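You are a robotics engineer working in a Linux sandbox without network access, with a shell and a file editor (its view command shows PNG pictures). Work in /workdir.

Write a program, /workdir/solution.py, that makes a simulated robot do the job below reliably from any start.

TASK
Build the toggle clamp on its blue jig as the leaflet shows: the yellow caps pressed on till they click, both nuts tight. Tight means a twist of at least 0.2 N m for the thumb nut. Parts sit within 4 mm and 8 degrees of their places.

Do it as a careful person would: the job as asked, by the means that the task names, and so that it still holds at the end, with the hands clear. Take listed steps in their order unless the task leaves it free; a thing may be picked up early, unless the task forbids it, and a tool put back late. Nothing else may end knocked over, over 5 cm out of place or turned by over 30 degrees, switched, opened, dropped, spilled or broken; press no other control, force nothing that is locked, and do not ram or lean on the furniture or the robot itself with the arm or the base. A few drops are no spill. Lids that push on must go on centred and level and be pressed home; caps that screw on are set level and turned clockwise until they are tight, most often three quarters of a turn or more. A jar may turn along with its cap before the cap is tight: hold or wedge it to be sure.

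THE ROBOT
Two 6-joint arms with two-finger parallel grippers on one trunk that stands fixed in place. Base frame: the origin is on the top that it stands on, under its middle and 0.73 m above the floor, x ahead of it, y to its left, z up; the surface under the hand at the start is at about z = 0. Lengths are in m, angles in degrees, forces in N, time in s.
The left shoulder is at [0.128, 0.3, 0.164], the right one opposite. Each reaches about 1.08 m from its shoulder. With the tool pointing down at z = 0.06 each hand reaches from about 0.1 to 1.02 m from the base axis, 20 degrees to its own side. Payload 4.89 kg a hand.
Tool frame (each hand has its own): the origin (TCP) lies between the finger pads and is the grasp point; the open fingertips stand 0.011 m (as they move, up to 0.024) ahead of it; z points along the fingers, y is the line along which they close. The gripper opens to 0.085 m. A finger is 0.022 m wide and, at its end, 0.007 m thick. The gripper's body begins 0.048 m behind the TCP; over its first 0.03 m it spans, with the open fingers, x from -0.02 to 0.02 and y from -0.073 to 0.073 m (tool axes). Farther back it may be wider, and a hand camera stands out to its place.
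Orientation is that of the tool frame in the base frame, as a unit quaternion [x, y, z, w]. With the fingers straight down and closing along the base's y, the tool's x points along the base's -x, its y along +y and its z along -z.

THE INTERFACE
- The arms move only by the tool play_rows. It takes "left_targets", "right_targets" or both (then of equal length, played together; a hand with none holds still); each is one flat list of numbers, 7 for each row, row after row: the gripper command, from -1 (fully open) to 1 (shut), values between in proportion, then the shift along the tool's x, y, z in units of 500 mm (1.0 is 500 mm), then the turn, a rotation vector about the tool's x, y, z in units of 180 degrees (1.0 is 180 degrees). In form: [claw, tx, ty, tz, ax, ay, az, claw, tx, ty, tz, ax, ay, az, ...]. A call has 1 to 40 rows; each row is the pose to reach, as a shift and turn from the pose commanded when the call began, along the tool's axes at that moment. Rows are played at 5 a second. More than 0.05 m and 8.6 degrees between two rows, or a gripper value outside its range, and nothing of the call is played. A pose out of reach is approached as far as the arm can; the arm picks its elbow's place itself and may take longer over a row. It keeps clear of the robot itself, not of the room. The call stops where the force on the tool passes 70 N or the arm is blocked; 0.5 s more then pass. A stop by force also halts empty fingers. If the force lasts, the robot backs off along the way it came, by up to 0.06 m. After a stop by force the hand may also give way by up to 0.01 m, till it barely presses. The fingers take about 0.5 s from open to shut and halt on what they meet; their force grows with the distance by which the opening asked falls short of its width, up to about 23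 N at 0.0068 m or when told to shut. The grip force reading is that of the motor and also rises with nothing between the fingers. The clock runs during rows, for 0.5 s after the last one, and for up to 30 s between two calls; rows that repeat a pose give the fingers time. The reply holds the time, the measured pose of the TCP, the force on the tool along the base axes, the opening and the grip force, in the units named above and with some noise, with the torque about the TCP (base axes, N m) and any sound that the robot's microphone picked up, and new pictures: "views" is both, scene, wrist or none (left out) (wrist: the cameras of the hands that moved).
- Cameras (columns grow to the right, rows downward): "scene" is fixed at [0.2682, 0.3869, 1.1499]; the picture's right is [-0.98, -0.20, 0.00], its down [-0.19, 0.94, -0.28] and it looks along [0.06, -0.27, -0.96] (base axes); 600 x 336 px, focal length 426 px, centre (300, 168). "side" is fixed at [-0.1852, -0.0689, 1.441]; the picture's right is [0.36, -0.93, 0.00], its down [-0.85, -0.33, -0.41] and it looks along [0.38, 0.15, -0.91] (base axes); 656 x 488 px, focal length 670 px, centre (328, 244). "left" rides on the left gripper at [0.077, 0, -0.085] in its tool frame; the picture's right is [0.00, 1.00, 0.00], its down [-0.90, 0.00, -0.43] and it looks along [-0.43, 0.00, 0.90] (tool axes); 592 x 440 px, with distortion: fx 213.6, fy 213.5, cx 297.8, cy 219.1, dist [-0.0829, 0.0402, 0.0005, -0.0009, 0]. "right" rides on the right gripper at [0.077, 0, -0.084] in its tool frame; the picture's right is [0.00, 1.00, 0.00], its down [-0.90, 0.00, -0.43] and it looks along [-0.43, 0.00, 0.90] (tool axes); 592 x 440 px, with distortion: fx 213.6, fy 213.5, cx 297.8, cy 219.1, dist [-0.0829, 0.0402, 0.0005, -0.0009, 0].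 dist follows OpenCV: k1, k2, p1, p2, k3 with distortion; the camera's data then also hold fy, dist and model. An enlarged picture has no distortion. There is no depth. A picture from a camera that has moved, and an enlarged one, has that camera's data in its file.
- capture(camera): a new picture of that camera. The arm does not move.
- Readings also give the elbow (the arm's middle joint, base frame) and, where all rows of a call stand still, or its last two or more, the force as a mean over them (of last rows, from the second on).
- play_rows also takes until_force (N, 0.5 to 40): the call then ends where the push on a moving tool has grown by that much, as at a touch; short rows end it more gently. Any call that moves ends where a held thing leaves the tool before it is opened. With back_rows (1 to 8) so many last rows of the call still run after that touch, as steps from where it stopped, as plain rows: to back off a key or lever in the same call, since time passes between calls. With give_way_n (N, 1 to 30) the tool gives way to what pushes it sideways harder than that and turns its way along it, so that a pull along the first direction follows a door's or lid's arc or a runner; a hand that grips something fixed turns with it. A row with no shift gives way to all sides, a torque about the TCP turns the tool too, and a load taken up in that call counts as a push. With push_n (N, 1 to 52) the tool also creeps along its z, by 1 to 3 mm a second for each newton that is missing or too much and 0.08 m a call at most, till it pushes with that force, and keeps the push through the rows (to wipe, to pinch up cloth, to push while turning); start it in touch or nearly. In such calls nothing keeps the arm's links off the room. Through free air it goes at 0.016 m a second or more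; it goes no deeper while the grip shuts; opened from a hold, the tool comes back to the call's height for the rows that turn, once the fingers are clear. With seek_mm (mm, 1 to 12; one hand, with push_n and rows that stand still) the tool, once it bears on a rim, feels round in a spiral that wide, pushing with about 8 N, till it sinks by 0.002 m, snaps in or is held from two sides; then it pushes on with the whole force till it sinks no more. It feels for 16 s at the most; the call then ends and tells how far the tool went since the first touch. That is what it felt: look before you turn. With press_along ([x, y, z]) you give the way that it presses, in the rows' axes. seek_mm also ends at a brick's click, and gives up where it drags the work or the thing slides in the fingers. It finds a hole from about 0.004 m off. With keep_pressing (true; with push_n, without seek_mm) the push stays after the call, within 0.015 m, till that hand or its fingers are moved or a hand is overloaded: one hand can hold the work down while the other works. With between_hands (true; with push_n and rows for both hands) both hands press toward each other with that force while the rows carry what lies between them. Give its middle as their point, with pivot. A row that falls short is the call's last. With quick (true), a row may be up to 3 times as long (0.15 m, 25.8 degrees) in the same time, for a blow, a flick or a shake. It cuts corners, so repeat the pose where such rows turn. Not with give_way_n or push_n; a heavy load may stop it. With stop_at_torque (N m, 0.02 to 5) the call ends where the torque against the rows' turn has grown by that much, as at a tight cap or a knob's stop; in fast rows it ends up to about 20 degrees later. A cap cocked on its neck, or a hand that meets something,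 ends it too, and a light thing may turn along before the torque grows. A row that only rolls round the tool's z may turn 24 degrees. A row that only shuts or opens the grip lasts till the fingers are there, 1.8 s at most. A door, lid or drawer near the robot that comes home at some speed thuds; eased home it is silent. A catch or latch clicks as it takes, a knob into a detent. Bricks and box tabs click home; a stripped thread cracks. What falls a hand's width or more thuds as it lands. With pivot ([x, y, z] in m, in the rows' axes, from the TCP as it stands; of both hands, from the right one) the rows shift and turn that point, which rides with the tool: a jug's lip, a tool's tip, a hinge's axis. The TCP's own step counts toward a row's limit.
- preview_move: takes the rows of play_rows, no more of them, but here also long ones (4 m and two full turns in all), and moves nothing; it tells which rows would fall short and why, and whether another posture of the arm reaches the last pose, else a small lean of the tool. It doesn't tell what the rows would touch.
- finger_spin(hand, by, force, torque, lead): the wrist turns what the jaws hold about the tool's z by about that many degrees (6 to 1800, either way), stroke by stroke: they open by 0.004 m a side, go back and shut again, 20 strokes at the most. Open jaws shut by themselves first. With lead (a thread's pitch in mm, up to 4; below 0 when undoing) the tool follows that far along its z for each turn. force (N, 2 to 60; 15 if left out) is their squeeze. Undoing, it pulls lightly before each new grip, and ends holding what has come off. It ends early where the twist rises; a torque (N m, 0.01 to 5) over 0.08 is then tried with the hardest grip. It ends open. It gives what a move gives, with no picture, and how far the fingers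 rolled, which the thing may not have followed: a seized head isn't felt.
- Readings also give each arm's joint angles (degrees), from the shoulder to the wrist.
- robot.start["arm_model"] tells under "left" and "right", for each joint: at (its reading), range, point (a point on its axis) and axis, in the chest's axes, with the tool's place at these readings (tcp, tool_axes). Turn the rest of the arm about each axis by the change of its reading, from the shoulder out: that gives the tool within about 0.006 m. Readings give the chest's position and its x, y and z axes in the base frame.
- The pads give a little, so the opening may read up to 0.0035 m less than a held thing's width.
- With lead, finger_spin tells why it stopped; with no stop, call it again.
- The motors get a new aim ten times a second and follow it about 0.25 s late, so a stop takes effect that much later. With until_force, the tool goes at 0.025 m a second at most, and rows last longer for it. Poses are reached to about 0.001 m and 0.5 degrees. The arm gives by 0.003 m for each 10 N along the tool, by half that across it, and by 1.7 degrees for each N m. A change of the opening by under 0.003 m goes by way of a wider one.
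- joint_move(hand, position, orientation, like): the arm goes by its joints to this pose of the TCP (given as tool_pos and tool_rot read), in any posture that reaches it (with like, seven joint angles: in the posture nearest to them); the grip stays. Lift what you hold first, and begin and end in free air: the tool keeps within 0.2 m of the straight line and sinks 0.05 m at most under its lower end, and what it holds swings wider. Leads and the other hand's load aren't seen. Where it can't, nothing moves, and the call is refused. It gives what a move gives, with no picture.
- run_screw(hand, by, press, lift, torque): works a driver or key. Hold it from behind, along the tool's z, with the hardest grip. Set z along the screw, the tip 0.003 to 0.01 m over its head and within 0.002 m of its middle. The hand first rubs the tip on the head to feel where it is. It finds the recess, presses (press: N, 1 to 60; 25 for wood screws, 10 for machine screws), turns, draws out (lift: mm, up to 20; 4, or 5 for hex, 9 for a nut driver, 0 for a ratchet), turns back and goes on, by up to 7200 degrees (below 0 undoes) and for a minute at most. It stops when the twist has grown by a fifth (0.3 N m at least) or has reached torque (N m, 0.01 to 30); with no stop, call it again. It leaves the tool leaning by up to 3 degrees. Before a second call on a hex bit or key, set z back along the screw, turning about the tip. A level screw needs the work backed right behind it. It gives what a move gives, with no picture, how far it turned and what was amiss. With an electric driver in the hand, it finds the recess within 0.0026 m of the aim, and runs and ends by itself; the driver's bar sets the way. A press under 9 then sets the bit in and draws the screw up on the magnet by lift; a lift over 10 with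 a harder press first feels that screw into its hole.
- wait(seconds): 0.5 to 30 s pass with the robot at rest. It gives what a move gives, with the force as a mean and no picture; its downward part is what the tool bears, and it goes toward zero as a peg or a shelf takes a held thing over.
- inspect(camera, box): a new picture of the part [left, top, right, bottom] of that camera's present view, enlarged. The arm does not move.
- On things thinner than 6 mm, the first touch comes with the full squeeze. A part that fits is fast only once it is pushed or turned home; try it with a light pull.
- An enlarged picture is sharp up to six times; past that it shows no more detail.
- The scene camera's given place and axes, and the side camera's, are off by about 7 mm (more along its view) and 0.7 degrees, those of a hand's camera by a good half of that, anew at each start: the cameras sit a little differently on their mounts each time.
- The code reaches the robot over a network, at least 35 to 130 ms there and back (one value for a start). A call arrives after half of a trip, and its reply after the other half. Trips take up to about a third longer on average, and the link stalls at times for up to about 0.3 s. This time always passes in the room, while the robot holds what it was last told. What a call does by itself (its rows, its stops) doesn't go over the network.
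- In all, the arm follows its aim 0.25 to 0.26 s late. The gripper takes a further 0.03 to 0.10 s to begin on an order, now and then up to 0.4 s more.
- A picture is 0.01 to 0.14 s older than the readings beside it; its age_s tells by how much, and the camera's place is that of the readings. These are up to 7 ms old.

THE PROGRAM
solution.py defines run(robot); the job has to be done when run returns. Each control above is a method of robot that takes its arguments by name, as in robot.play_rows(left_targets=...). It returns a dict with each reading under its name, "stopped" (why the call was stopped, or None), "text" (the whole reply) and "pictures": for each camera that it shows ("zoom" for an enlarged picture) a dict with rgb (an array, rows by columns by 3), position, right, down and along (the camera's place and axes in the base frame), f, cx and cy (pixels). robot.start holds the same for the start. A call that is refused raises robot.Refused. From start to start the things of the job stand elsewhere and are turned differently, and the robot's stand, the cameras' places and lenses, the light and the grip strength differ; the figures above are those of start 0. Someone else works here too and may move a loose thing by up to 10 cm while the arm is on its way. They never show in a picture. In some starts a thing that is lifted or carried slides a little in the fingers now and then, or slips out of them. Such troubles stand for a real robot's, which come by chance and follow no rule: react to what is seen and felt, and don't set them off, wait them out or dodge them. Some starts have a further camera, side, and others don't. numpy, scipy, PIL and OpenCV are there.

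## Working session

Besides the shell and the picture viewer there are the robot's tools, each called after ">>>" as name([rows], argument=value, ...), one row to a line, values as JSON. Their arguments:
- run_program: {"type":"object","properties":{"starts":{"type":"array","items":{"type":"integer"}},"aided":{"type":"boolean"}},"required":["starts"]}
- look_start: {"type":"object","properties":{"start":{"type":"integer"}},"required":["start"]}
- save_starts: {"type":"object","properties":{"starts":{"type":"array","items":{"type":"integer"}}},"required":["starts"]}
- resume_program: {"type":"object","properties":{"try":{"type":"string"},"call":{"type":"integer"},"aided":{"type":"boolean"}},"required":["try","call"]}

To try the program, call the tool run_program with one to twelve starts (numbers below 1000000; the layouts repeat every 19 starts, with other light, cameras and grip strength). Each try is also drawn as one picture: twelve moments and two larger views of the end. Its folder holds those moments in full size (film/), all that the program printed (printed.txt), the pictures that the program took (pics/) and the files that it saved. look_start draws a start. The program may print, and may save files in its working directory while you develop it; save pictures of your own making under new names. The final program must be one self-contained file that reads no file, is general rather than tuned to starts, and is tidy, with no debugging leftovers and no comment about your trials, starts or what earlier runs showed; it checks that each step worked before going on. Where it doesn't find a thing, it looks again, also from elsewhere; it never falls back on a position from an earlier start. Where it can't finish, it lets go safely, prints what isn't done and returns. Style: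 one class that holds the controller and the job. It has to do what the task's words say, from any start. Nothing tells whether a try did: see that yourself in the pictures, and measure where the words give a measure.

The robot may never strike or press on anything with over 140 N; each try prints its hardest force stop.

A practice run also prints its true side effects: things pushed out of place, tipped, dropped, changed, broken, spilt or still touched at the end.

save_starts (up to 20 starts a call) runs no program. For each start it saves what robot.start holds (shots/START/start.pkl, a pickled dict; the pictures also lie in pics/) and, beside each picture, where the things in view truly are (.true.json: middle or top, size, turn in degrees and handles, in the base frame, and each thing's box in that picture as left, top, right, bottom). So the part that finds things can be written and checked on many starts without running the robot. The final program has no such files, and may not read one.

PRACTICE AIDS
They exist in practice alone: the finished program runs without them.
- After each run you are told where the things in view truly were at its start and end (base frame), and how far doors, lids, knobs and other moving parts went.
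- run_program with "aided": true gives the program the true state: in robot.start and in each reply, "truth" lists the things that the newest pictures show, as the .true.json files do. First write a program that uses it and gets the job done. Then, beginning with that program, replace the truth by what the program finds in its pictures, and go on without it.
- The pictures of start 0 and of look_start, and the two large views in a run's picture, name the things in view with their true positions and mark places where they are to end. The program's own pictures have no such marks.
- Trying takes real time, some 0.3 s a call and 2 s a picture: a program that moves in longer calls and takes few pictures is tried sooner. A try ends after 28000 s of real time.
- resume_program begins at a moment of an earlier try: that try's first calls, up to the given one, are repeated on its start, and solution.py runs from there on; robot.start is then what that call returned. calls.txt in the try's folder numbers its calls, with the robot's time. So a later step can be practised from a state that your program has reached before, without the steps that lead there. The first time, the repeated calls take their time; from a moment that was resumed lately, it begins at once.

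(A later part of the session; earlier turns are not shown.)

View /workdir/tmp/v.png

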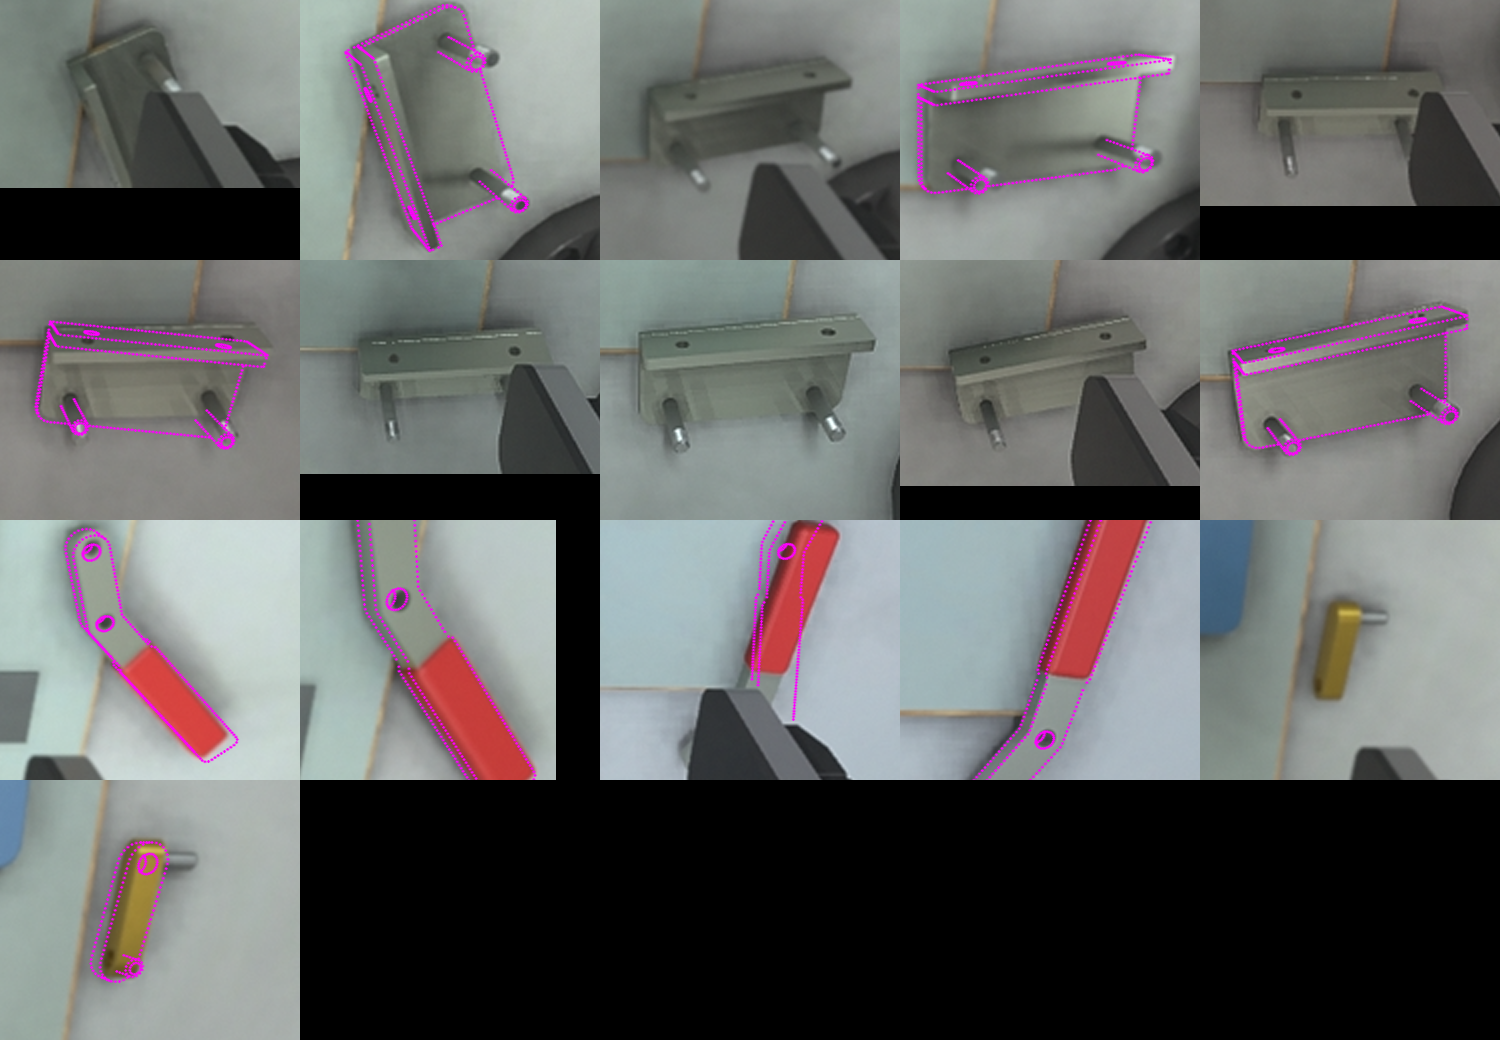

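```bash
cd /workdir; ls; ls dev tmp | head -120; wc -l dev/*.py; cat dev/p1_geom.py dev/p2_parts.py
```

```text
dev
pics
runs
shots
solution.py
start0
tmp
tools_montage.py
dev:
base.py
build.sh
lib.py
m_jig.py
m_jig2.py
m_parts.py
measure.py
mkstate.py
mont.py
msh.py
o_bench.py
o_cal.py
o_det.py
o_det2.py
o_fix.py
o_plan.py
o_right.py
o_self.py
off.py
p1_geom.py
p2_parts.py
p3_vision.py
p4_reach.py
p5_job.py
t_a.py
t_b.py
t_dev.py
t_full.py
t_prev.py
t_state.py
t_survey.py
util.py
v.py

tmp:
a.png
all.txt
b.png
c.png
jig.pkl
m0.png
m1.png
o2.txt
stock0.pkl
stock1.pkl
stock10.pkl
stock11.pkl
stock12.pkl
stock13.pkl
stock14.pkl
stock15.pkl
stock16.pkl
stock17.pkl
stock18.pkl
stock2.pkl
stock3.pkl
stock4.pkl
stock5.pkl
stock6.pkl
stock7.pkl
stock8.pkl
stock9.pkl
survey0.pkl
survey1.pkl
survey10.pkl
survey11.pkl
survey12.pkl
survey13.pkl
survey14.pkl
survey15.pkl
survey16.pkl
survey17.pkl
survey18.pkl
survey2.pkl
survey3.pkl
survey4.pkl
survey5.pkl
survey6.pkl
survey7.pkl
survey8.pkl
survey9.pkl
v.png
    66 dev/base.py
  1413 dev/lib.py
    31 dev/m_jig.py
    15 dev/m_jig2.py
    51 dev/m_parts.py
    78 dev/measure.py
    18 dev/mkstate.py
    10 dev/mont.py
    19 dev/msh.py
    20 dev/o_bench.py
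    29 dev/o_cal.py
    30 dev/o_det.py
    36 dev/o_det2.py
    15 dev/o_fix.py
     8 dev/o_plan.py
    13 dev/o_right.py
    27 dev/o_self.py
    32 dev/off.py
   193 dev/p1_geom.py
   147 dev/p2_parts.py
   259 dev/p3_vision.py
   141 dev/p4_reach.py
   673 dev/p5_job.py
     7 dev/t_a.py
    25 dev/t_b.py
    86 dev/t_dev.py
     6 dev/t_full.py
    31 dev/t_prev.py
     9 dev/t_state.py
     7 dev/t_survey.py
    20 dev/util.py
     9 dev/v.py
  3524 total
"""Builds the toggle clamp on its jig. Lengths are in mm, angles in degrees, poses are 4x4 matrices."""
import functools
import itertools
import re
from types import SimpleNamespace as Record

import cv2
import numpy as np
from scipy.spatial.distance import cdist
from scipy.spatial.transform import Rotation

X, Y, Z = np.eye(3)


# ---------------------------------------------------------------- poses

def shift(x=0.0, y=0.0, z=0.0):
    pose = np.eye(4)
    pose[:3, 3] = x, y, z
    return pose


def turn(vector, about=(0, 0, 0)):
    """The turn by a rotation vector round a point."""
    pose = np.eye(4)
    pose[:3, :3] = Rotation.from_rotvec(np.array(vector, float), degrees=True).as_matrix()
    pose[:3, 3] = about - pose[:3, :3] @ about
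    return pose


def inverse(pose):
    back = np.eye(4)
    back[:3, :3] = pose[:3, :3].T
    back[:3, 3] = -pose[:3, :3].T @ pose[:3, 3]
    return back


def apply(pose, points):
    return np.asarray(points) @ pose[:3, :3].T + pose[:3, 3]


def rotation_vector(pose):
    return Rotation.from_matrix(pose[:3, :3]).as_rotvec(degrees=True)


def unit(vectors):
    return vectors / np.maximum(np.linalg.norm(vectors, axis=-1, keepdims=True), 1e-9)


def length(vector):
    return float(np.linalg.norm(vector))


def angle_between(a, b):
    return float(np.degrees(np.arctan2(length(np.cross(a, b)), np.dot(a, b))))


def heading(vector):
    return float(np.degrees(np.arctan2(vector[1], vector[0])))


def wrap(angle):
    return (angle + 180) % 360 - 180


def ramp(value, low, high):
    return np.clip((value - low) / (high - low), 0, 1)


def placed_at(pose, point):
    """The pose's orientation at another point."""
    moved = pose.copy()
    moved[:3, 3] = point
    return moved


# ---------------------------------------------------------------- shapes

def circle(centre, radius):
    angles = np.linspace(0, 2 * np.pi, 40, endpoint=False)
    return np.asarray(centre, float) + radius * np.c_[np.cos(angles), np.sin(angles)]


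def rounded(corners, radii):
    """A polygon with filleted corners."""
    corners = np.asarray(corners, float)
    points = []
    for before, corner, after, radius in zip(np.roll(corners, 1, 0), corners, np.roll(corners, -1, 0),
                                             np.broadcast_to(radii, len(corners))):
        if radius == 0:
            points.append(corner)
            continue
        a, b = unit(before - corner), unit(after - corner)
        half = np.arccos(a @ b) / 2
        centre = corner + unit(a + b) * radius / np.sin(half)
        first, last = (heading(corner + side * radius / np.tan(half) - centre) for side in (a, b))
        angles = np.radians(first + wrap(last - first) * np.linspace(0, 1, 10))
        points.extend(centre + radius * np.c_[np.cos(angles), np.sin(angles)])
    return np.array(points)


def rectangle(x0, x1, y0, y1, radii=0):
    return rounded([(x0, y0), (x1, y0), (x1, y1), (x0, y1)], radii)


def bar(joints, width, round_ends=True):
    """The outline of a flat bar along a line of joints, rounded outside each bend."""
    joints, half = np.array(joints, float), width / 2
    ways = unit(np.diff(joints, axis=0))
    if round_ends:
        joints[[0, -1]] += half * np.array([-ways[0], ways[-1]])
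    into, out = np.vstack([ways[:1], ways]), np.vstack([ways, ways[-1:]])
    mitres = half * (into + out)[:, ::-1] * [1, -1] / (1 + (into * out).sum(1))[:, None]
    bends = np.sign(into[:, 0] * out[:, 1] - into[:, 1] * out[:, 0])
    right, left = half * (bends > 0), half * (bends < 0)
    right[[0, -1]] = left[[0, -1]] = 0.999 * half * round_ends
    return rounded(np.vstack([joints + mitres, (joints - mitres)[::-1]]), np.r_[right, left[::-1]])


def resample(outline, spacing):
    """Evenly spaced points on a closed outline, and its direction at each."""
    closed = np.vstack([outline, outline[:1]])
    along = np.r_[0, np.cumsum(np.linalg.norm(np.diff(closed, axis=0), axis=1))]
    count = max(14, int(along[-1] / spacing))
    at = (np.arange(count) + 0.5) * along[-1] / count

    def points(distances):
        return np.stack([np.interp(distances % along[-1], along, column) for column in closed.T], 1)
    return points(at), unit(points(at + 0.4) - points(at - 0.4))


def prism(outline, z0, z1, holes=(), rims=(0.4, 1.0), sides=0.7, frame=np.eye(4), spacing=2.0):
    """An extruded outline. rims and sides tell how well its lower and upper rim and its side edges show."""
    low, high = np.r_[outline.min(0), z0], np.r_[outline.max(0), z1]
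    mask = np.zeros(np.ceil((high - low)[1::-1] * 4).astype(int) + 1, np.uint8)
    rings = [outline] + [circle(centre, radius) for centre, radius in holes]
    for ring, value in zip(rings, [1] + [0] * len(holes)):
        cv2.fillPoly(mask, [np.round((ring - low[:2]) * 64).astype(np.int32)], value, shift=4)
    mask = cv2.erode(mask, np.ones((3, 3), np.uint8), borderValue=0)
    edges = [np.zeros((0, 7))]
    for ring in rings:
        points, ways = resample(ring, spacing if ring is outline else spacing / 2)
        for z, weight in zip((z0, z1), rims):
            if weight:
                level = np.ones((len(points), 1))
                edges.append(np.c_[apply(frame, np.c_[points, z * level]),
                                   np.c_[ways, 0 * level] @ frame[:3, :3].T, weight * level])
    return Record(outline=outline, low=low, high=high, mask=mask > 0, frame=frame, back=inverse(frame),
                  edges=np.vstack(edges), sides=sides)


def pin(centre, radius, z0, z1, chamfer, sides=0.7):
    """A round pin with a chamfered tip."""
    return [prism(circle(centre, radius), z0, z1 - chamfer, rims=(0, 0.5), sides=sides),
            prism(circle(centre, radius - chamfer), z1 - chamfer, z1, rims=(0, 0.5), sides=0)]


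def hidden(solids, pose, points, eye):
    """Which of the points a body at this pose hides from the eye."""
    result = np.zeros(len(points), bool)
    back = inverse(pose)
    for solid in solids:
        if solid.high[2] - solid.low[2] < 1:
            continue
        start = apply(solid.back @ back, points)
        way = apply(solid.back @ back, eye) - start
        way[np.abs(way) < 1e-6] = 1e-6
        a, b = (solid.low + 0.2 - start) / way, (solid.high - 0.2 - start) / way
        enter, leave = np.maximum(np.minimum(a, b).max(1), 0), np.minimum(np.maximum(a, b).min(1), 1)
        meet = np.flatnonzero((enter < leave) & ~result)
        steps = enter[meet, None] + (leave - enter)[meet, None] * np.linspace(0, 1, 14)
        cells = ((start[meet, None, :2] + steps[..., None] * way[meet, None, :2] - solid.low[:2]) * 4 + 0.5).astype(int)
        result[meet] = solid.mask[cells[..., 1], cells[..., 0]].any(1)
    return result


def all_edges(solids, eye):
    """Rows of point, direction and weight: the rims, and the side edges that stand out from this eye."""
    edges = []
    for solid in solids:
        edges.append(solid.edges)
        if solid.sides:
            ways = np.roll(solid.outline, -1, 0) - solid.outline
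            sight = apply(solid.back, eye)[:2] - solid.outline
            facing = ways[:, 0] * sight[:, 1] > ways[:, 1] * sight[:, 0]
            height = solid.high[2] - solid.low[2]
            count = max(1, int(height / 3))
            levels = solid.low[2] + (np.arange(count) + 0.5) * height / count
            points = [(*corner, z) for corner in solid.outline[facing != np.roll(facing, 1)] for z in levels]
            if points:
                edges.append(np.c_[apply(solid.frame, points),
                                   np.tile([*solid.frame[:3, 2], solid.sides], (len(points), 1))])
    return np.vstack(edges)


# ---------------------------------------------------------------- the kit
# Parts are drawn as they lie in the finished clamp: the origin is the left stud, z = 0 is a part's underside.

LEFT_STUD, RIGHT_STUD, ARM_PIN, LINK_PIN = np.array([(0.0, 0.0), (75.0, 0.0), (22.0, 30.0), (62.0, 42.0)])
ARM_END, HANDLE_END = np.array([(-79.2, 68.9), (147.5, 118.9)])
BORE = 4.25
BOARD_TOP, JIG_TOP = 10.0, 25.0


def painted(colour, solid):
    solid.colour = colour
    return solid


def body_points(solid, spacing):
    """Points all over a solid's surface, and points well inside it."""
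    low, high = solid.low, solid.high
    depth = cv2.distanceTransform(np.pad(solid.mask, 1).astype(np.uint8), cv2.DIST_L2, 3)[1:-1, 1:-1] / 4
    rows, columns = np.mgrid[spacing * 2:len(depth):spacing * 4, spacing * 2:depth.shape[1]:spacing * 4]
    grid, depth = np.c_[columns.ravel(), rows.ravel()] / 4 + low[:2], depth[rows, columns].ravel()
    rim = resample(solid.outline, spacing)[0]
    layers = [(rim, z) for z in np.linspace(low[2], high[2], 2 + int((high[2] - low[2]) / spacing))]
    layers += [(grid[depth > 0], low[2]), (grid[depth > 0], high[2])]
    inner = grid[depth > min(2.5, depth.max() / 2)]
    return (apply(solid.frame, np.vstack([np.c_[flat, np.full(len(flat), z)] for flat, z in layers])),
            apply(solid.frame, np.c_[inner, np.full(len(inner), 0.3 * low[2] + 0.7 * high[2])]))


def shape(name, solids, period=360, rests=(), grips=(), spacing=2):
    """A rigid thing. It looks the same when turned by period (0: round); rests are the tilts it may lie at."""
    surfaces, probes = [], {}
    for solid in solids:
        surface, inner = body_points(solid, spacing)
        surfaces.append(surface)
        if hasattr(solid, "colour"):
            probes[solid.colour] = np.vstack([probes.get(solid.colour, np.zeros((0, 3))), inner])
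    points = np.vstack(surfaces)
    centre = (points.min(0) + points.max(0)) / 2
    return Record(name=name, solids=solids, period=period, points=points, probes=probes, centre=centre,
                  radius=np.linalg.norm(points - centre, axis=1).max(), grips=grips,
                  rests=[np.eye(4)] + [turn(rest) for rest in rests])


def grip(point, along, width, depth, fits=True):
    """Jaws shut on a width round a point, camera along a heading, tips depth past it. fits: good for fitting."""
    frame = shift(*point) @ turn(along * Z) @ turn(180 * X)
    return Record(frame=frame, width=width, depth=depth, fits=fits)


def flat(point):
    return np.r_[point, 0.0]


def jig_shape():
    outlines = [rectangle(-16, 91, -42, 13), bar([ARM_END, LEFT_STUD, ARM_PIN], 18), bar([RIGHT_STUD, LINK_PIN], 18),
                bar([ARM_PIN, LINK_PIN, HANDLE_END], 18), rectangle(-25, 45, 109, 121)]
    marks = [prism(outline, 0.3, 0.3, rims=(0, 1), sides=0, spacing=3) for outline in outlines]
    for mark in marks:
        for other in outlines:
            if other is not mark.outline:
                mark.edges = mark.edges[[cv2.pointPolygonTest(other.astype(np.float32), tuple(edge[:2]), True) < -1
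                                         for edge in mark.edges]]
    plate = prism(rectangle(-104.4, 164.3, -59.5, 134.3, 9.8), BOARD_TOP - JIG_TOP, 0, rims=(0, 0.4), sides=0, spacing=8)
    posts = [(-19.45, -25, 3, 9), (94.45, -25, 3, 9), (-8, -45.35, 3, 9), (83, -45.35, 3, 9), (40, 16.3, 3, 4.7),
             (86, 16.3, 3, 4.7), (-72.2, 46.4, 3, 12), (-55.9, 65.1, 3, 12), (50.15, 38.35, 3, 11), (73.8, 45.6, 3, 11),
             (22, 30, 5.7, 4.2), (62, 42, 5.7, 5), (-64, 55.8, 7, 5), (138.5, 110.6, 7, 14.8)]
    return shape("jig", [painted("blue", plate)] + marks + [prism(circle((x, y), radius), 0, top, rims=(0, 0), sides=0)
                                                            for x, y, radius, top in posts], spacing=3)


def foot_shape():
    plate = prism(rectangle(-15.9, 90.9, -36.3, 12.9, (0, 0, 8, 8)), 0, 4.9)
    plate.edges = plate.edges[plate.edges[:, 1] > -36]
    flange = prism(rectangle(-15.9, 90.9, 0, 28, (0, 0, 1.5, 1.5)), 35.9, 41.9, rims=(1, 1), frame=turn(90 * X),
                   holes=[((3, 17), 3.4), ((72, 17), 3.4)])
    studs = pin(LEFT_STUD, 3.95, 5, 45, 1.1) + pin(RIGHT_STUD, 3.95, 5, 45, 1.1)
    return shape("foot", [painted("steel", plate), flange] + studs, rests=[90 * X, -161 * X],
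                 grips=[grip((x, -38.9, 18), 0, 6, 9) for x in (37.5, 25, 50)])


def arm_shape():
    way = unit(ARM_END)
    bolt = shift(*(ARM_END - 1.2 * way), 6.3) @ turn((heading(way) + 90) * Z) @ turn(90 * Y)
    solids = [painted("black", prism(bar([ARM_END, LEFT_STUD, ARM_PIN], 18), 0, 12, holes=[(LEFT_STUD, BORE)])),
              *pin(ARM_PIN, 3.9, 12, 30.7, 1.35), prism(circle((0, 0), 2.9), -15.8, 23.6, rims=(0.3, 0), sides=0.3, frame=bolt),
              prism(circle((0, 0), 5), 23.6, 36.2, rims=(0.3, 0.3), sides=0.3, frame=bolt)]
    return shape("arm", solids, rests=[154 * flat(way)],
                 grips=[grip((*(along * way), 6), heading(-way), 18, 4.3) for along in (38, 50, 62)])


def link_shape():
    way, middle = unit(LINK_PIN - RIGHT_STUD), (LINK_PIN + RIGHT_STUD) / 2
    solids = [painted("yellow", prism(bar([RIGHT_STUD, LINK_PIN], 18), 0, 12, holes=[(RIGHT_STUD, BORE)])),
              *pin(LINK_PIN, 3.9, 12, 30.7, 1.35)]
    return shape("link", solids, rests=[90 * flat(way), -90 * flat(way), 160 * np.cross(Z, flat(way))],
                 grips=[grip((*(middle - back * way), 6), heading(-way), 18, 4.3) for back in (2, 7)]
                 + [grip((*middle, 6), heading(way) + 90, 62, 4.3, fits=False)])


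def handle_shape():
    way = unit(HANDLE_END - LINK_PIN)
    neck = shift(*LINK_PIN) @ turn(heading(way) * Z)
    plate = prism(bar([ARM_PIN, LINK_PIN, LINK_PIN + 38 * way], 18), 2, 12, holes=[(ARM_PIN, BORE), (LINK_PIN, BORE)])
    plate.edges = plate.edges[(plate.edges[:, :2] - LINK_PIN) @ way < 27]
    sleeve = prism(rectangle(28.2, 114.9, -10.8, 10.8, 3.5), 2.5, 11.3, rims=(0.4, 0.6), sides=0, frame=neck)
    return shape("handle", [painted("steel", plate), painted("red", sleeve)], rests=[180 * X, 90 * flat(way)],
                 grips=[grip((*(LINK_PIN + along * way), 7), heading(-way), 21.7, 4.8) for along in (34, 44)])


def strap_shape():
    holes = [(LEFT_STUD, 4.35), (RIGHT_STUD, 4.35)]
    solids = [painted("steel", prism(bar([LEFT_STUD, RIGHT_STUD], 19), 10.5, 16.5, holes=holes, rims=(0.6, 1)))]
    solids += [prism(circle(hole[0], 8.4), 0, 10.5, holes=[hole], rims=(0.5, 0)) for hole in holes]
    return shape("strap", solids, period=180, rests=[8 * Y, 180 * X, 90 * X],
                 grips=[grip((x, 0, 13.5), 0, 19, 6) for x in (42, 33)])


def cap_shape():
    solids = [prism(circle((0, 0), 8), 0, 11, holes=[((0, 0), 4.1)], rims=(0.6, 0), spacing=1.2),
              prism(circle((0, 0), 8), 9, 11, rims=(0, 1), sides=0, spacing=1.2),
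              painted("yellow", prism(circle((0, 0), 6), 11, 12.5, rims=(0, 0.4), sides=0, spacing=1.2))]
    return shape("cap", solids, period=0, rests=[90 * X, 180 * X, 45 * X], grips=[grip((0, 0, 6), 0, 16, 4.3)])


def nut_shape():
    solids = [painted("yellow", prism(circle((0, 0), 12.85), 3.7, 14, holes=[((0, 0), BORE)], spacing=1.5)),
              prism(circle((0, 0), 8), 0, 3.7, holes=[((0, 0), 4.8)], rims=(0.7, 0), spacing=1.5)]
    return shape("nut", solids, period=0, rests=[25 * X, 50 * X, 90 * X, 180 * X], grips=[grip((0, 0, 9), 0, 26, 5.5)])


def tip_reach(opening):
    """How far the fingertips stand ahead of the TCP."""
    return np.sqrt(57 ** 2 - (opening / 2 - 5.5) ** 2) - 32.85


@functools.lru_cache(maxsize=None)
def gripper_shape(opening):
    """The fingers, their links and the palm in the tool frame, for an opening in whole mm."""
    tip, inner = tip_reach(opening), opening / 2
    upright = np.array([[0, 0, 1, 0], [1, 0, 0, 0], [0, 1, 0, 0], [0, 0, 0, 1.0]])
    pieces = [(rectangle(inner, inner + 7, tip - 38, tip), 11), (rectangle(inner + 6, inner + 13.5, tip - 38, tip - 6), 8),
              (np.array([(inner - 0.5, tip - 38), (inner + 15, tip - 37), (inner + 31, tip - 44),
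                         (max(inner + 31, 62), -75), (1, -75), (1, -55)]), 20), (rectangle(0, 37, -85, -48), 20)]
    return shape("gripper", [prism(outline * [side, 1], -half, half, rims=(0, 0), sides=0, frame=upright)
                             for outline, half in pieces for side in (1, -1)], spacing=3)
```

```bash
cd /workdir; cat dev/p3_vision.py dev/p4_reach.py
```

```text
# ---------------------------------------------------------------- seeing
# A view holds an undistorted picture, its camera's pose, and the gripper that stands in front of it.

def project(view, points):
    local = apply(inverse(view.camera), points)
    depth = np.maximum(local[..., 2:], 1.0)
    return local[..., :2] / depth * view.f + view.centre, depth[..., 0]


def on_level(view, pixels, z):
    """Where the rays through these pixels meet the height z."""
    rays = np.c_[(np.asarray(pixels, float) - view.centre) / view.f, np.ones(len(pixels))] @ view.camera[:3, :3].T
    eye = view.camera[:3, 3]
    return eye + rays * (z - eye[2]) / np.minimum(rays[:, 2:], -0.3)


def toward_camera(view, part, pose, rise):
    """The pose moved along the line of sight, so that it rises by that much."""
    way = view.camera[:3, 3] - apply(pose, part.centre)
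    return shift(*way / way[2] * rise) @ pose


def smoothed(view, step):
    if step not in view.cache:
        view.cache[step] = cv2.GaussianBlur(view.rgb.astype(np.float32), (0, 0), 0.65 * step)
    return view.cache[step]


def sample(image, pixels):
    pixels = pixels.astype(np.float32)
    return cv2.remap(image, pixels[..., 0], pixels[..., 1], cv2.INTER_LINEAR, borderMode=cv2.BORDER_REPLICATE)


def open_pixels(view):
    """1 where the picture shows the room, 0 at its rim and on the gripper."""
    if "open" not in view.cache:
        height, width = view.rgb.shape[:2]
        mask = np.zeros((height, width), np.uint8)
        mask[2:-2, 2:-2] = 1
        for solid in view.gripper.solids:
            corners = [(*corner, z) for corner in solid.outline for z in (solid.low[2], solid.high[2])]
            pixels = project(view, apply(view.tool @ solid.frame, corners))[0]
            cv2.fillConvexPoly(mask, cv2.convexHull(np.clip(pixels, -9000, 9000).astype(np.int32)), 0)
        view.cache["open"] = cv2.erode(mask, np.ones((7, 7), np.uint8)).astype(np.float32)
    return view.cache["open"]


def in_sight(view, points, bodies):
    """Which points lie in the picture with neither the gripper nor one of the bodies before them."""
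    pixels = project(view, points)[0]
    seen = (pixels > 3).all(1) & (pixels < np.array(view.rgb.shape[1::-1]) - 4).all(1)
    for part, pose in [(view.gripper, view.tool), *bodies]:
        if seen.any():
            seen[seen] = ~hidden(part.solids, pose, points[seen], view.camera[:3, 3])
    return seen


def visible_edges(view, part, pose, others=()):
    """The part's edges that this view shows, and their share of those that an open view would show."""
    eye = view.camera[:3, 3]
    edges = all_edges(part.solids, apply(inverse(pose), eye))
    edges = edges[~hidden(part.solids, pose, apply(pose, edges[:, :3]), eye)]
    seen = in_sight(view, apply(pose, edges[:, :3]), others)
    return edges[seen], edges[seen, 6].sum() / edges[:, 6].sum()


def nearest_edges(view, pose, edges, reach):
    """Searches across each model edge, reach mm to either side, for an edge in the picture."""
    points = apply(pose, edges[:, :3])
    pixels, depth = project(view, points)
    ways = unit(project(view, points + 0.1 * edges[:, 3:6] @ pose[:3, :3].T)[0] - pixels)
    normals = ways[:, ::-1] * [1, -1]
    scale = view.f / np.median(depth)
    span = min(max(1.3, reach * scale), 40)
    step = max(1, int(span / 7))
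    count = int(np.ceil(span / step)) + 2
    across = np.arange(-count, count + 1) * step
    line = pixels[:, None] + normals[:, None] * across[:, None]
    profile = sum(sample(smoothed(view, step), line + ways[:, None] * aside * step) for aside in (-1.5, 0, 1.5)) / 3
    slope = np.linalg.norm(profile[:, 2:] - profile[:, :-2], axis=2) / 2
    before, peak, after = slope[:, :-2], slope[:, 1:-1], slope[:, 2:]
    offsets = across[2:-2] + step * np.clip(0.5 * (before - after) / np.minimum(before - 2 * peak + after, -1e-6), -1, 1)
    contrast = np.where((peak >= before) & (peak > after), peak, 0)
    best = np.arange(len(edges)), (contrast / (contrast + 10) * np.exp(-0.8 * (offsets / span) ** 2)).argmax(1)
    slant = np.c_[normals, -(normals * (pixels - view.centre)).sum(1) / view.f] * (view.f / scale / depth)[:, None]
    return Record(points=points, offset=offsets[best] / scale, contrast=contrast[best], weight=edges[:, 6],
                  across=slant @ view.camera[:3, :3].T, reach=span / scale, pixel=1 / scale)


def motion_rows(found, pivot):
    """How a shift and a turn about the pivot move the model across its edges in the picture."""
    return np.c_[found.across, np.radians(np.cross(found.points - pivot, found.across))]


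def solve_robustly(rows, founds, stiffness, pull):
    """The step that best closes the gaps between model and picture, with outliers set aside."""
    offsets = np.concatenate([found.offset for found in founds])
    trust = np.concatenate([found.weight * found.contrast / (found.contrast + 8) / max(0.3, found.pixel) ** 2
                            for found in founds])
    spread = np.concatenate([np.full(len(found.offset), 0.5 * found.reach) for found in founds])
    step = np.zeros(rows.shape[1])
    for _ in range(4):
        weighted = rows.T * trust / (1 + ((offsets - rows @ step) / spread) ** 2) ** 2
        step = np.linalg.solve(weighted @ rows + stiffness, weighted @ offsets + pull)
    return step


def refine(part, pose, views, reaches, slack=(20, 20, 20, 30, 30, 30), others=()):
    """Moves the model onto the edges in the views. slack: how far it may be off, along and about its own axes."""
    axes = np.kron(np.eye(2), pose[:3, :3])
    prior = axes @ np.diag(1 / np.array(slack, float) ** 2) @ axes.T
    first, edges = pose, None
    for index, reach in enumerate(reaches):
        if index % 3 == 0:
            edges = [visible_edges(view, part, pose, others)[0] for view in views]
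        founds = [nearest_edges(view, pose, seen, reach) for view, seen in zip(views, edges) if len(seen) > 8]
        if not founds:
            break
        pivot = apply(pose, part.centre)
        strayed = np.r_[apply(first, part.centre) - pivot, rotation_vector(first @ inverse(pose))]
        damping = np.diag([0.3, 0.3, 0.3, 0.05, 0.05, 0.05]) * min(reach, 2)
        step = solve_robustly(np.vstack([motion_rows(found, pivot) for found in founds]), founds,
                              prior + damping, prior @ strayed)
        pose = shift(*step[:3]) @ turn(step[3:], pivot) @ pose
    return pose


def edge_support(part, pose, view, others=()):
    """The share of the model's visible edges that the picture bears out, overall and in the worst direction."""
    edges, share = visible_edges(view, part, pose, others)
    if len(edges) <= 8:
        return 0.0
    found = nearest_edges(view, pose, edges, 0.6)
    near = np.exp(-0.5 * (found.offset / max(0.3, 0.6 * found.pixel)) ** 2)
    borne = near * found.contrast ** 2 / (found.contrast ** 2 + 3 ** 2)
    normals = unit(found.across @ view.camera[:3, :2])
    worst = min(np.average(borne, weights=found.weight * (normals @ way) ** 4 + 1e-6) for way in circle((0, 0), 1)[:20:2])
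    return float(np.average(borne, weights=found.weight) + worst) / 2 * min(1.0, share / 0.3)


def colour_support(part, pose, view, others=()):
    """How well the picture has the part's plain colours where the part should be, 0 to 1."""
    support, image = 1.0, smoothed(view, 1)
    for colour, probes in part.probes.items():
        points = apply(pose, probes[::1 + len(probes) // 150])
        points = points[in_sight(view, points, others)]
        if len(points) < 3:
            support *= 0.8
            continue
        pixels, depth = project(view, points[None])
        steps = np.eye(2) * 0.8 * view.f / np.median(depth)
        texture = np.linalg.norm([sample(image, pixels + step) - sample(image, pixels - step) for step in steps], axis=(0, 3))
        red, green, blue = sample(image, pixels)[0].T
        top = np.maximum(np.maximum(red, green), blue) + 10
        shade = top / (np.percentile(image[::8, ::8].max(2), 70) + 10)
        yellow, scarlet = ramp((np.minimum(red, green) - blue) / top, 0.12, 0.26), ramp((red - green) / top, 0.3, 0.45)
        azure = ramp((blue - red) / top, 0.15, 0.28)
        match = {"yellow": yellow * (1 - scarlet), "red": scarlet, "blue": azure,
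                 "black": (1 - yellow) * (1 - scarlet) * ramp(shade, 0.85, 0.6),
                 "steel": (1 - ramp((np.minimum(red, green) - blue) / top, 0.25, 0.4)) * (1 - scarlet)
                 * (1 - ramp((blue - red) / top, 0.25, 0.4)) * ramp(shade, 0.2, 0.35)}[colour]
        support *= min(1.0, float(match.mean()) / 0.65) * ramp(np.median(texture), 60, 18)
    return support


def likeness(part, pose, view, others=()):
    return edge_support(part, pose, view, others) * colour_support(part, pose, view, others)


def edge_maps(view, window, cell, z):
    """Maps of a level window of the room, one for each of 8 edge directions: how clearly such an edge shows."""
    key = (*window, cell, z)
    if key not in view.cache:
        x0, y0, columns, rows = window
        ys, xs = (np.mgrid[:2 * rows, :2 * columns] - 0.5) * cell / 2
        pixels, depth = project(view, np.dstack([xs + x0, ys + y0, np.full(xs.shape, z)]))
        image = sample(smoothed(view, max(1, int(cell / 2 * view.f / np.median(depth)))), pixels)
        dx, dy = (cv2.Sobel(image, cv2.CV_32F, *order) / 8 for order in ((1, 0), (0, 1)))
        xx, yy, xy = (dx * dx).sum(2), (dy * dy).sum(2), (dx * dy).sum(2)
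        power, shown = xx + yy + 1e-6, sample(open_pixels(view), pixels) > 0.5
        clear = np.sqrt(power) / (np.sqrt(power) + 3)
        maps = []
        for angle in np.arange(8) * np.pi / 8:
            c, s = np.float32([np.cos(angle), np.sin(angle)])
            response = np.where(shown, clear * ((xx * s * s + yy * c * c - 2 * xy * s * c) / power) ** 4, 0.15)
            maps.append((255 * cv2.dilate(response, np.ones((2, 2), np.uint8))[1::2, 1::2]).astype(np.uint16))
        view.cache[key] = maps
    return view.cache[key]


def match_outline(view, part, rest, level, cell, count, towards=Z):
    """The best few poses of a part that lies at this tilt on this level, found by sliding its outline about."""
    height, width = view.rgb.shape[:2]
    corners = on_level(view, [(0, 0), (width, 0), (0, height), (width, height)], level)[:, :2]
    low = corners.min(0) // cell * cell
    columns, rows = ((corners.max(0) - low) // cell).astype(int)
    lying = rest @ shift(*-part.centre)
    lying = shift(z=level - apply(lying, part.points)[:, 2].min()) @ lying
    period = part.period if abs(rest[2, 2]) > 0.999 else 360
    margin = int(part.radius / cell) + 2
    best, best_yaw, padded = np.zeros((rows, columns), np.float32), np.zeros((rows, columns)), {}
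    sight = None
    for yaw in np.arange(0, max(period, 1), min(15, np.degrees(1.8 * cell / part.radius))):
        pose = turn(yaw * Z) @ lying
        if sight is None or angle_between(sight, pose[:3, :3].T @ towards) > 10:
            sight = pose[:3, :3].T @ towards
            edges = all_edges(part.solids, part.centre + 1000 * sight)
            edges = edges[~hidden(part.solids, np.eye(4), edges[:, :3], part.centre + 1000 * sight)]
            edges = edges[np.abs(edges[:, 3:6] @ pose[2, :3]) < 0.8]
            share = np.cumsum(edges[:, 6] ** 2)
            edges = edges[np.searchsorted(share, (np.arange(90) + 0.5) * share[-1] / 90)]
        points, ways = apply(pose, edges[:, :3]), edges[:, 3:6] @ pose[:3, :3].T
        ways = ways - towards * ways[:, 2:] / towards[2]
        levels = np.round(points[:, 2] / 4) * 4
        points = points + towards * ((levels - points[:, 2]) / towards[2])[:, None]
        total = np.zeros((rows, columns), np.uint16)
        for (column, row), z, way in zip(np.round(points[:, :2] / cell).astype(int) + margin, levels, ways):
            key = z, round(heading(way) / 22.5) % 8
            if key not in padded:
                padded[key] = np.pad(edge_maps(view, (*low, columns, rows), cell, z)[key[1]], margin, constant_values=38)
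            total += padded[key][row:row + rows, column:column + columns]
        best_yaw[total > best] = yaw
        np.maximum(best, total, out=best)
    peaks = np.argwhere(best == cv2.dilate(best, np.ones((7, 7), np.uint8)))
    poses = []
    for row, column in peaks[np.argsort(-best[tuple(peaks.T)])][:12 * count]:
        pose = shift(*(low + cell * np.array([column, row]))) @ turn(best_yaw[row, column] * Z) @ lying
        if colour_support(part, pose, view) > 0.4:
            poses.append(pose)
        if len(poses) == count:
            break
    return poses


def calibrate_camera(jig, pose, views):
    """Fits the level jig's pose and the error of the camera's mount together. Returns both."""
    mount, first = inverse(views[0].nominal) @ views[0].camera, pose
    prior = np.diag(1 / np.array([20, 20, 0.005, 0.001, 0.001, 5, 6, 6, 6, 1, 1, 1]) ** 2)
    for reach in (12, 10, 8, 6, 5, 4, 3, 2, 1.5, 1, 0.7, 0.5, 0.5):
        pivot, founds, rows = apply(pose, jig.centre), [], []
        for view in views:
            edges = visible_edges(view, jig, pose)[0]
            if len(edges) > 8:
                founds.append(nearest_edges(view, pose, edges, reach))
                camera_rows = motion_rows(founds[-1], view.camera[:3, 3]) @ np.kron(np.eye(2), view.camera[:3, :3])
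                rows.append(np.c_[motion_rows(founds[-1], pivot), -camera_rows])
        if not founds:
            break
        strayed = np.r_[apply(first, jig.centre) - pivot, rotation_vector(first @ inverse(pose)),
                        -mount[:3, 3], -rotation_vector(mount)]
        step = solve_robustly(np.vstack(rows), founds, prior, prior @ strayed)
        pose = shift(*step[:3]) @ turn(step[3:6], pivot) @ pose
        mount = mount @ shift(*step[6:9]) @ turn(step[9:])
        for view in views:
            view.camera = view.nominal @ mount
            view.cache.pop("open", None)
    return pose, mount


# ---------------------------------------------------------------- reaching

def arm_figures(model, chest):
    """The lengths of an arm, from the robot's own description of it."""
    points, axes = 1000 * (np.array(model["point"]) + chest), np.array(model["axis"])
    tcp = 1000 * (np.array(model["tcp"]) + chest)

    def span(a, b):
        return length(np.cross(points[b] - points[a], axes[1]))
    offset = (points[5] - points[0]) @ axes[1]
    return Record(base=points[0], side=np.sign(offset), offset=abs(offset), upper=span(1, 3), fore=span(3, 4),
                  wrist=abs((points[6] - points[5]) @ axes[5]), hand=abs((tcp - points[5]) @ axes[6]))


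def posture(arm, tool):
    """The arm's elbow-up posture for a tool pose, or None where there is none."""
    wrist = tool[:3, 3] - arm.hand * tool[:3, 2]
    radius = length((wrist - arm.base)[:2])
    if radius < arm.offset + 25:
        return None
    bearing = heading(wrist - arm.base) - arm.side * np.degrees(np.arcsin(arm.offset / radius))
    ahead = np.array([np.cos(np.radians(bearing)), np.sin(np.radians(bearing)), 0])
    aside = np.array([-ahead[1], ahead[0], 0])
    link = np.cross(tool[:3, 2], aside)
    if length(link) < 0.35:
        return None
    link = unit(link)
    out, up = (wrist - arm.wrist * link - arm.base) @ np.array([ahead, Z]).T
    bend = np.arccos(np.clip((out ** 2 + up ** 2 - arm.upper ** 2 - arm.fore ** 2) / (2 * arm.upper * arm.fore), -1, 1))
    if not 12 < np.degrees(bend) < 160:
        return None
    lean = np.arctan2(out, up) - np.arctan2(arm.fore * np.sin(bend), arm.upper + arm.fore * np.cos(bend))
    roll = np.degrees(np.arctan2(np.cross(-link, tool[:3, 0]) @ tool[:3, 2], -link @ tool[:3, 0]))
    return Record(bearing=bearing, roll=roll, wrist=wrist, link=link, inward=arm.side * aside,
                  elbow=arm.base + arm.upper * (np.sin(lean) * ahead + np.cos(lean) * Z),
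                  knuckle=arm.base + out * ahead + up * Z)


def spheres(*capsules):
    """Rows of centre and radius that fill the capsules."""
    return np.vstack([np.c_[np.linspace(a, b, count), np.full(count, radius)] for a, b, radius, count in capsules])


def arm_spheres(arm, tool, joints):
    """The arm as three sets of spheres: base to elbow, the forearm, and the wrist with the hand."""
    base, inward, elbow, knuckle = arm.base, joints.inward, joints.elbow, joints.knuckle
    inner = spheres((base - 140 * Z, base - 110 * Z, 74, 2), (base - 70 * Z, base + 15 * Z, 62, 4),
                    (base, base + 150 * inward, 62, 6), (base + 138 * inward, elbow + 138 * inward, 56, 13),
                    (elbow + 150 * inward, elbow, 62, 5))
    middle = spheres((elbow + 7 * inward, knuckle + 7 * inward, 48, 12), (knuckle, knuckle + 145 * inward, 46, 5))
    fixtures = apply(tool, [(0, 0, -85), (0, -50, -55), (0, 50, -55), (55, 0, -100), (82, 0, -90), (-48, 0, -85)])
    outer = spheres((knuckle + arm.offset * inward, joints.wrist + 20 * joints.link, 44, 4),
                    (joints.wrist - 15 * tool[:3, 2], fixtures[0], 42, 7), (fixtures[1], fixtures[2], 24, 4),
                    (fixtures[3], fixtures[4], 22, 2), (fixtures[5], fixtures[5], 26, 1), (tool[:3, 3], tool[:3, 3], 24, 1))
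    return inner, middle, outer


def gap(first, second):
    return float((cdist(first[:, :3], second[:, :3]) - first[:, 3:] - second[:, 3]).min())


def straight(start, end, step, turn_step=7.0, pivot=(0, 0, 0)):
    """Poses along a straight line, the start left out. The turn is about the pivot, given in the tool frame."""
    way, spin = apply(end, pivot) - apply(start, pivot), rotation_vector(end @ inverse(start))
    count = max(1, int(np.ceil(max(length(way) / step, length(spin) / turn_step))))
    return [shift(*(way * part)) @ turn(spin * part, apply(start, pivot)) @ start for part in np.arange(1, count + 1) / count]


def sweep(arm, start, end):
    """Poses along an arc round the arm's base, with the hand turning the way that its last joint allows."""
    first, last = posture(arm, start), posture(arm, end)
    if first is None or last is None:
        return straight(start, end, 40)
    yaw = wrap(last.bearing - first.bearing) - (last.roll - first.roll)
    rest = rotation_vector(inverse(start) @ turn(-yaw * Z) @ end)
    a, b = start[:3, 3] - arm.base, end[:3, 3] - arm.base
    swing = wrap(heading(b) - heading(a))
    b = apply(turn(-swing * Z), b)
    distance = length(b - a) + np.radians(abs(swing)) * max(length(a[:2]), length(b[:2]))
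    count = max(1, int(np.ceil(max(distance / 44, (abs(yaw) + length(rest)) / 8))))
    return [placed_at(turn(yaw * part * Z) @ start @ turn(rest * part), arm.base + apply(turn(swing * part * Z), a + (b - a) * part))
            for part in np.arange(1, count + 1) / count]


def hand_down(point, yaw=0.0, pitch=0.0):
    """The tool pointing down at a point; at yaw 0 its camera looks ahead, and pitch turns the camera downward."""
    return shift(*point) @ turn(yaw * Z) @ turn((180 + pitch) * Y)


def hand_gap(points, width, opening):
    """The least distance from points in the tool frame to a hand that shuts from an opening to a width."""
    tip, half = tip_reach(width), opening / 2
    boxes = [(-11, 11, width / 2, half + 7, tip), (-8, 8, width / 2, half + 13.5, tip - 6),
             (-20, 20, 0, max(half + 31, 62), tip - 38), (-75, 104, 0, 30, -66), (-46, 46, 0, 46, -72)]
    x, y, z = points[:, 0], np.abs(points[:, 1]), points[:, 2]
    return min(np.maximum.reduce([x0 - x, x - x1, y0 - y, y - y1, z - end]).min(initial=50) for x0, x1, y0, y1, end in boxes)


def alike(part, pose):
    """The poses in which the part looks the same."""
    return [pose @ turn(angle * Z, part.centre) for angle in range(0, 360, part.period or 30)]


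def apart(part, first, second):
    """How far the part has to move at most from one pose to the other."""
    if part.period == 0:
        axis = part.centre + part.radius * np.array([Z, -Z])
        return np.linalg.norm(apply(first, axis) - apply(second, axis), axis=1).max()
    points = part.points[::20]
    return min(np.linalg.norm(apply(first, points) - apply(pose, points), axis=1).max() for pose in alike(part, second))


def holds(part, fitting):
    """The ways to hold a part, for fitting it or just for moving it. Each has the part's pose in the tool frame."""
    pitches, slides = range(-30, 31, 15) if fitting else range(-180, 180, 15), (0, 7, -7)
    if fitting and part.name == "nut":
        pitches, slides = [0], [0]
    ways = []
    for (rank, grip), flip, pitch, slide, shy in itertools.product(
            enumerate(part.grips), (0, 180) if part.period else (0,), pitches, slides, (0, 2, 3.5)):
        if grip.fits or not fitting:
            tool = grip.frame @ turn(flip * Z) @ turn(pitch * Y) @ shift(slide, 0, grip.depth - shy - tip_reach(grip.width))
            cost = rank + flip / 120 + fitting * abs(pitch) / 4 + abs(slide) / 2.5 + shy ** 2 / 1.5
            ways.append(Record(held=inverse(tool), width=grip.width, cost=cost))
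    return sorted(ways, key=lambda way: way.cost)


def set_upright(part, way):
    """The pose over level ground at which a part held this way is best let go to end upright, and its cost."""
    tool = inverse(way.held)
    hand = apply(tool, gripper_shape(round(way.width) + 8).points[::3])
    slant, axis = angle_between(-tool[:3, 2], Z), unit(np.cross(Z, tool[:3, 2]))
    choices = []
    for tilt in np.linspace(max(0, slant - 50), slant, 8):
        pose = turn(tilt * axis) @ shift(*-part.centre)
        bottom = (part.points @ pose[2, :3]).min()
        fall = max(0, bottom + 1.5 - (hand @ pose[2, :3]).min())
        choices.append((shift(z=fall - bottom - pose[2, 3]) @ pose, (tilt / 15) ** 2 + (slant - tilt) / 15 + fall))
    return min(choices, key=lambda choice: choice[1])
```

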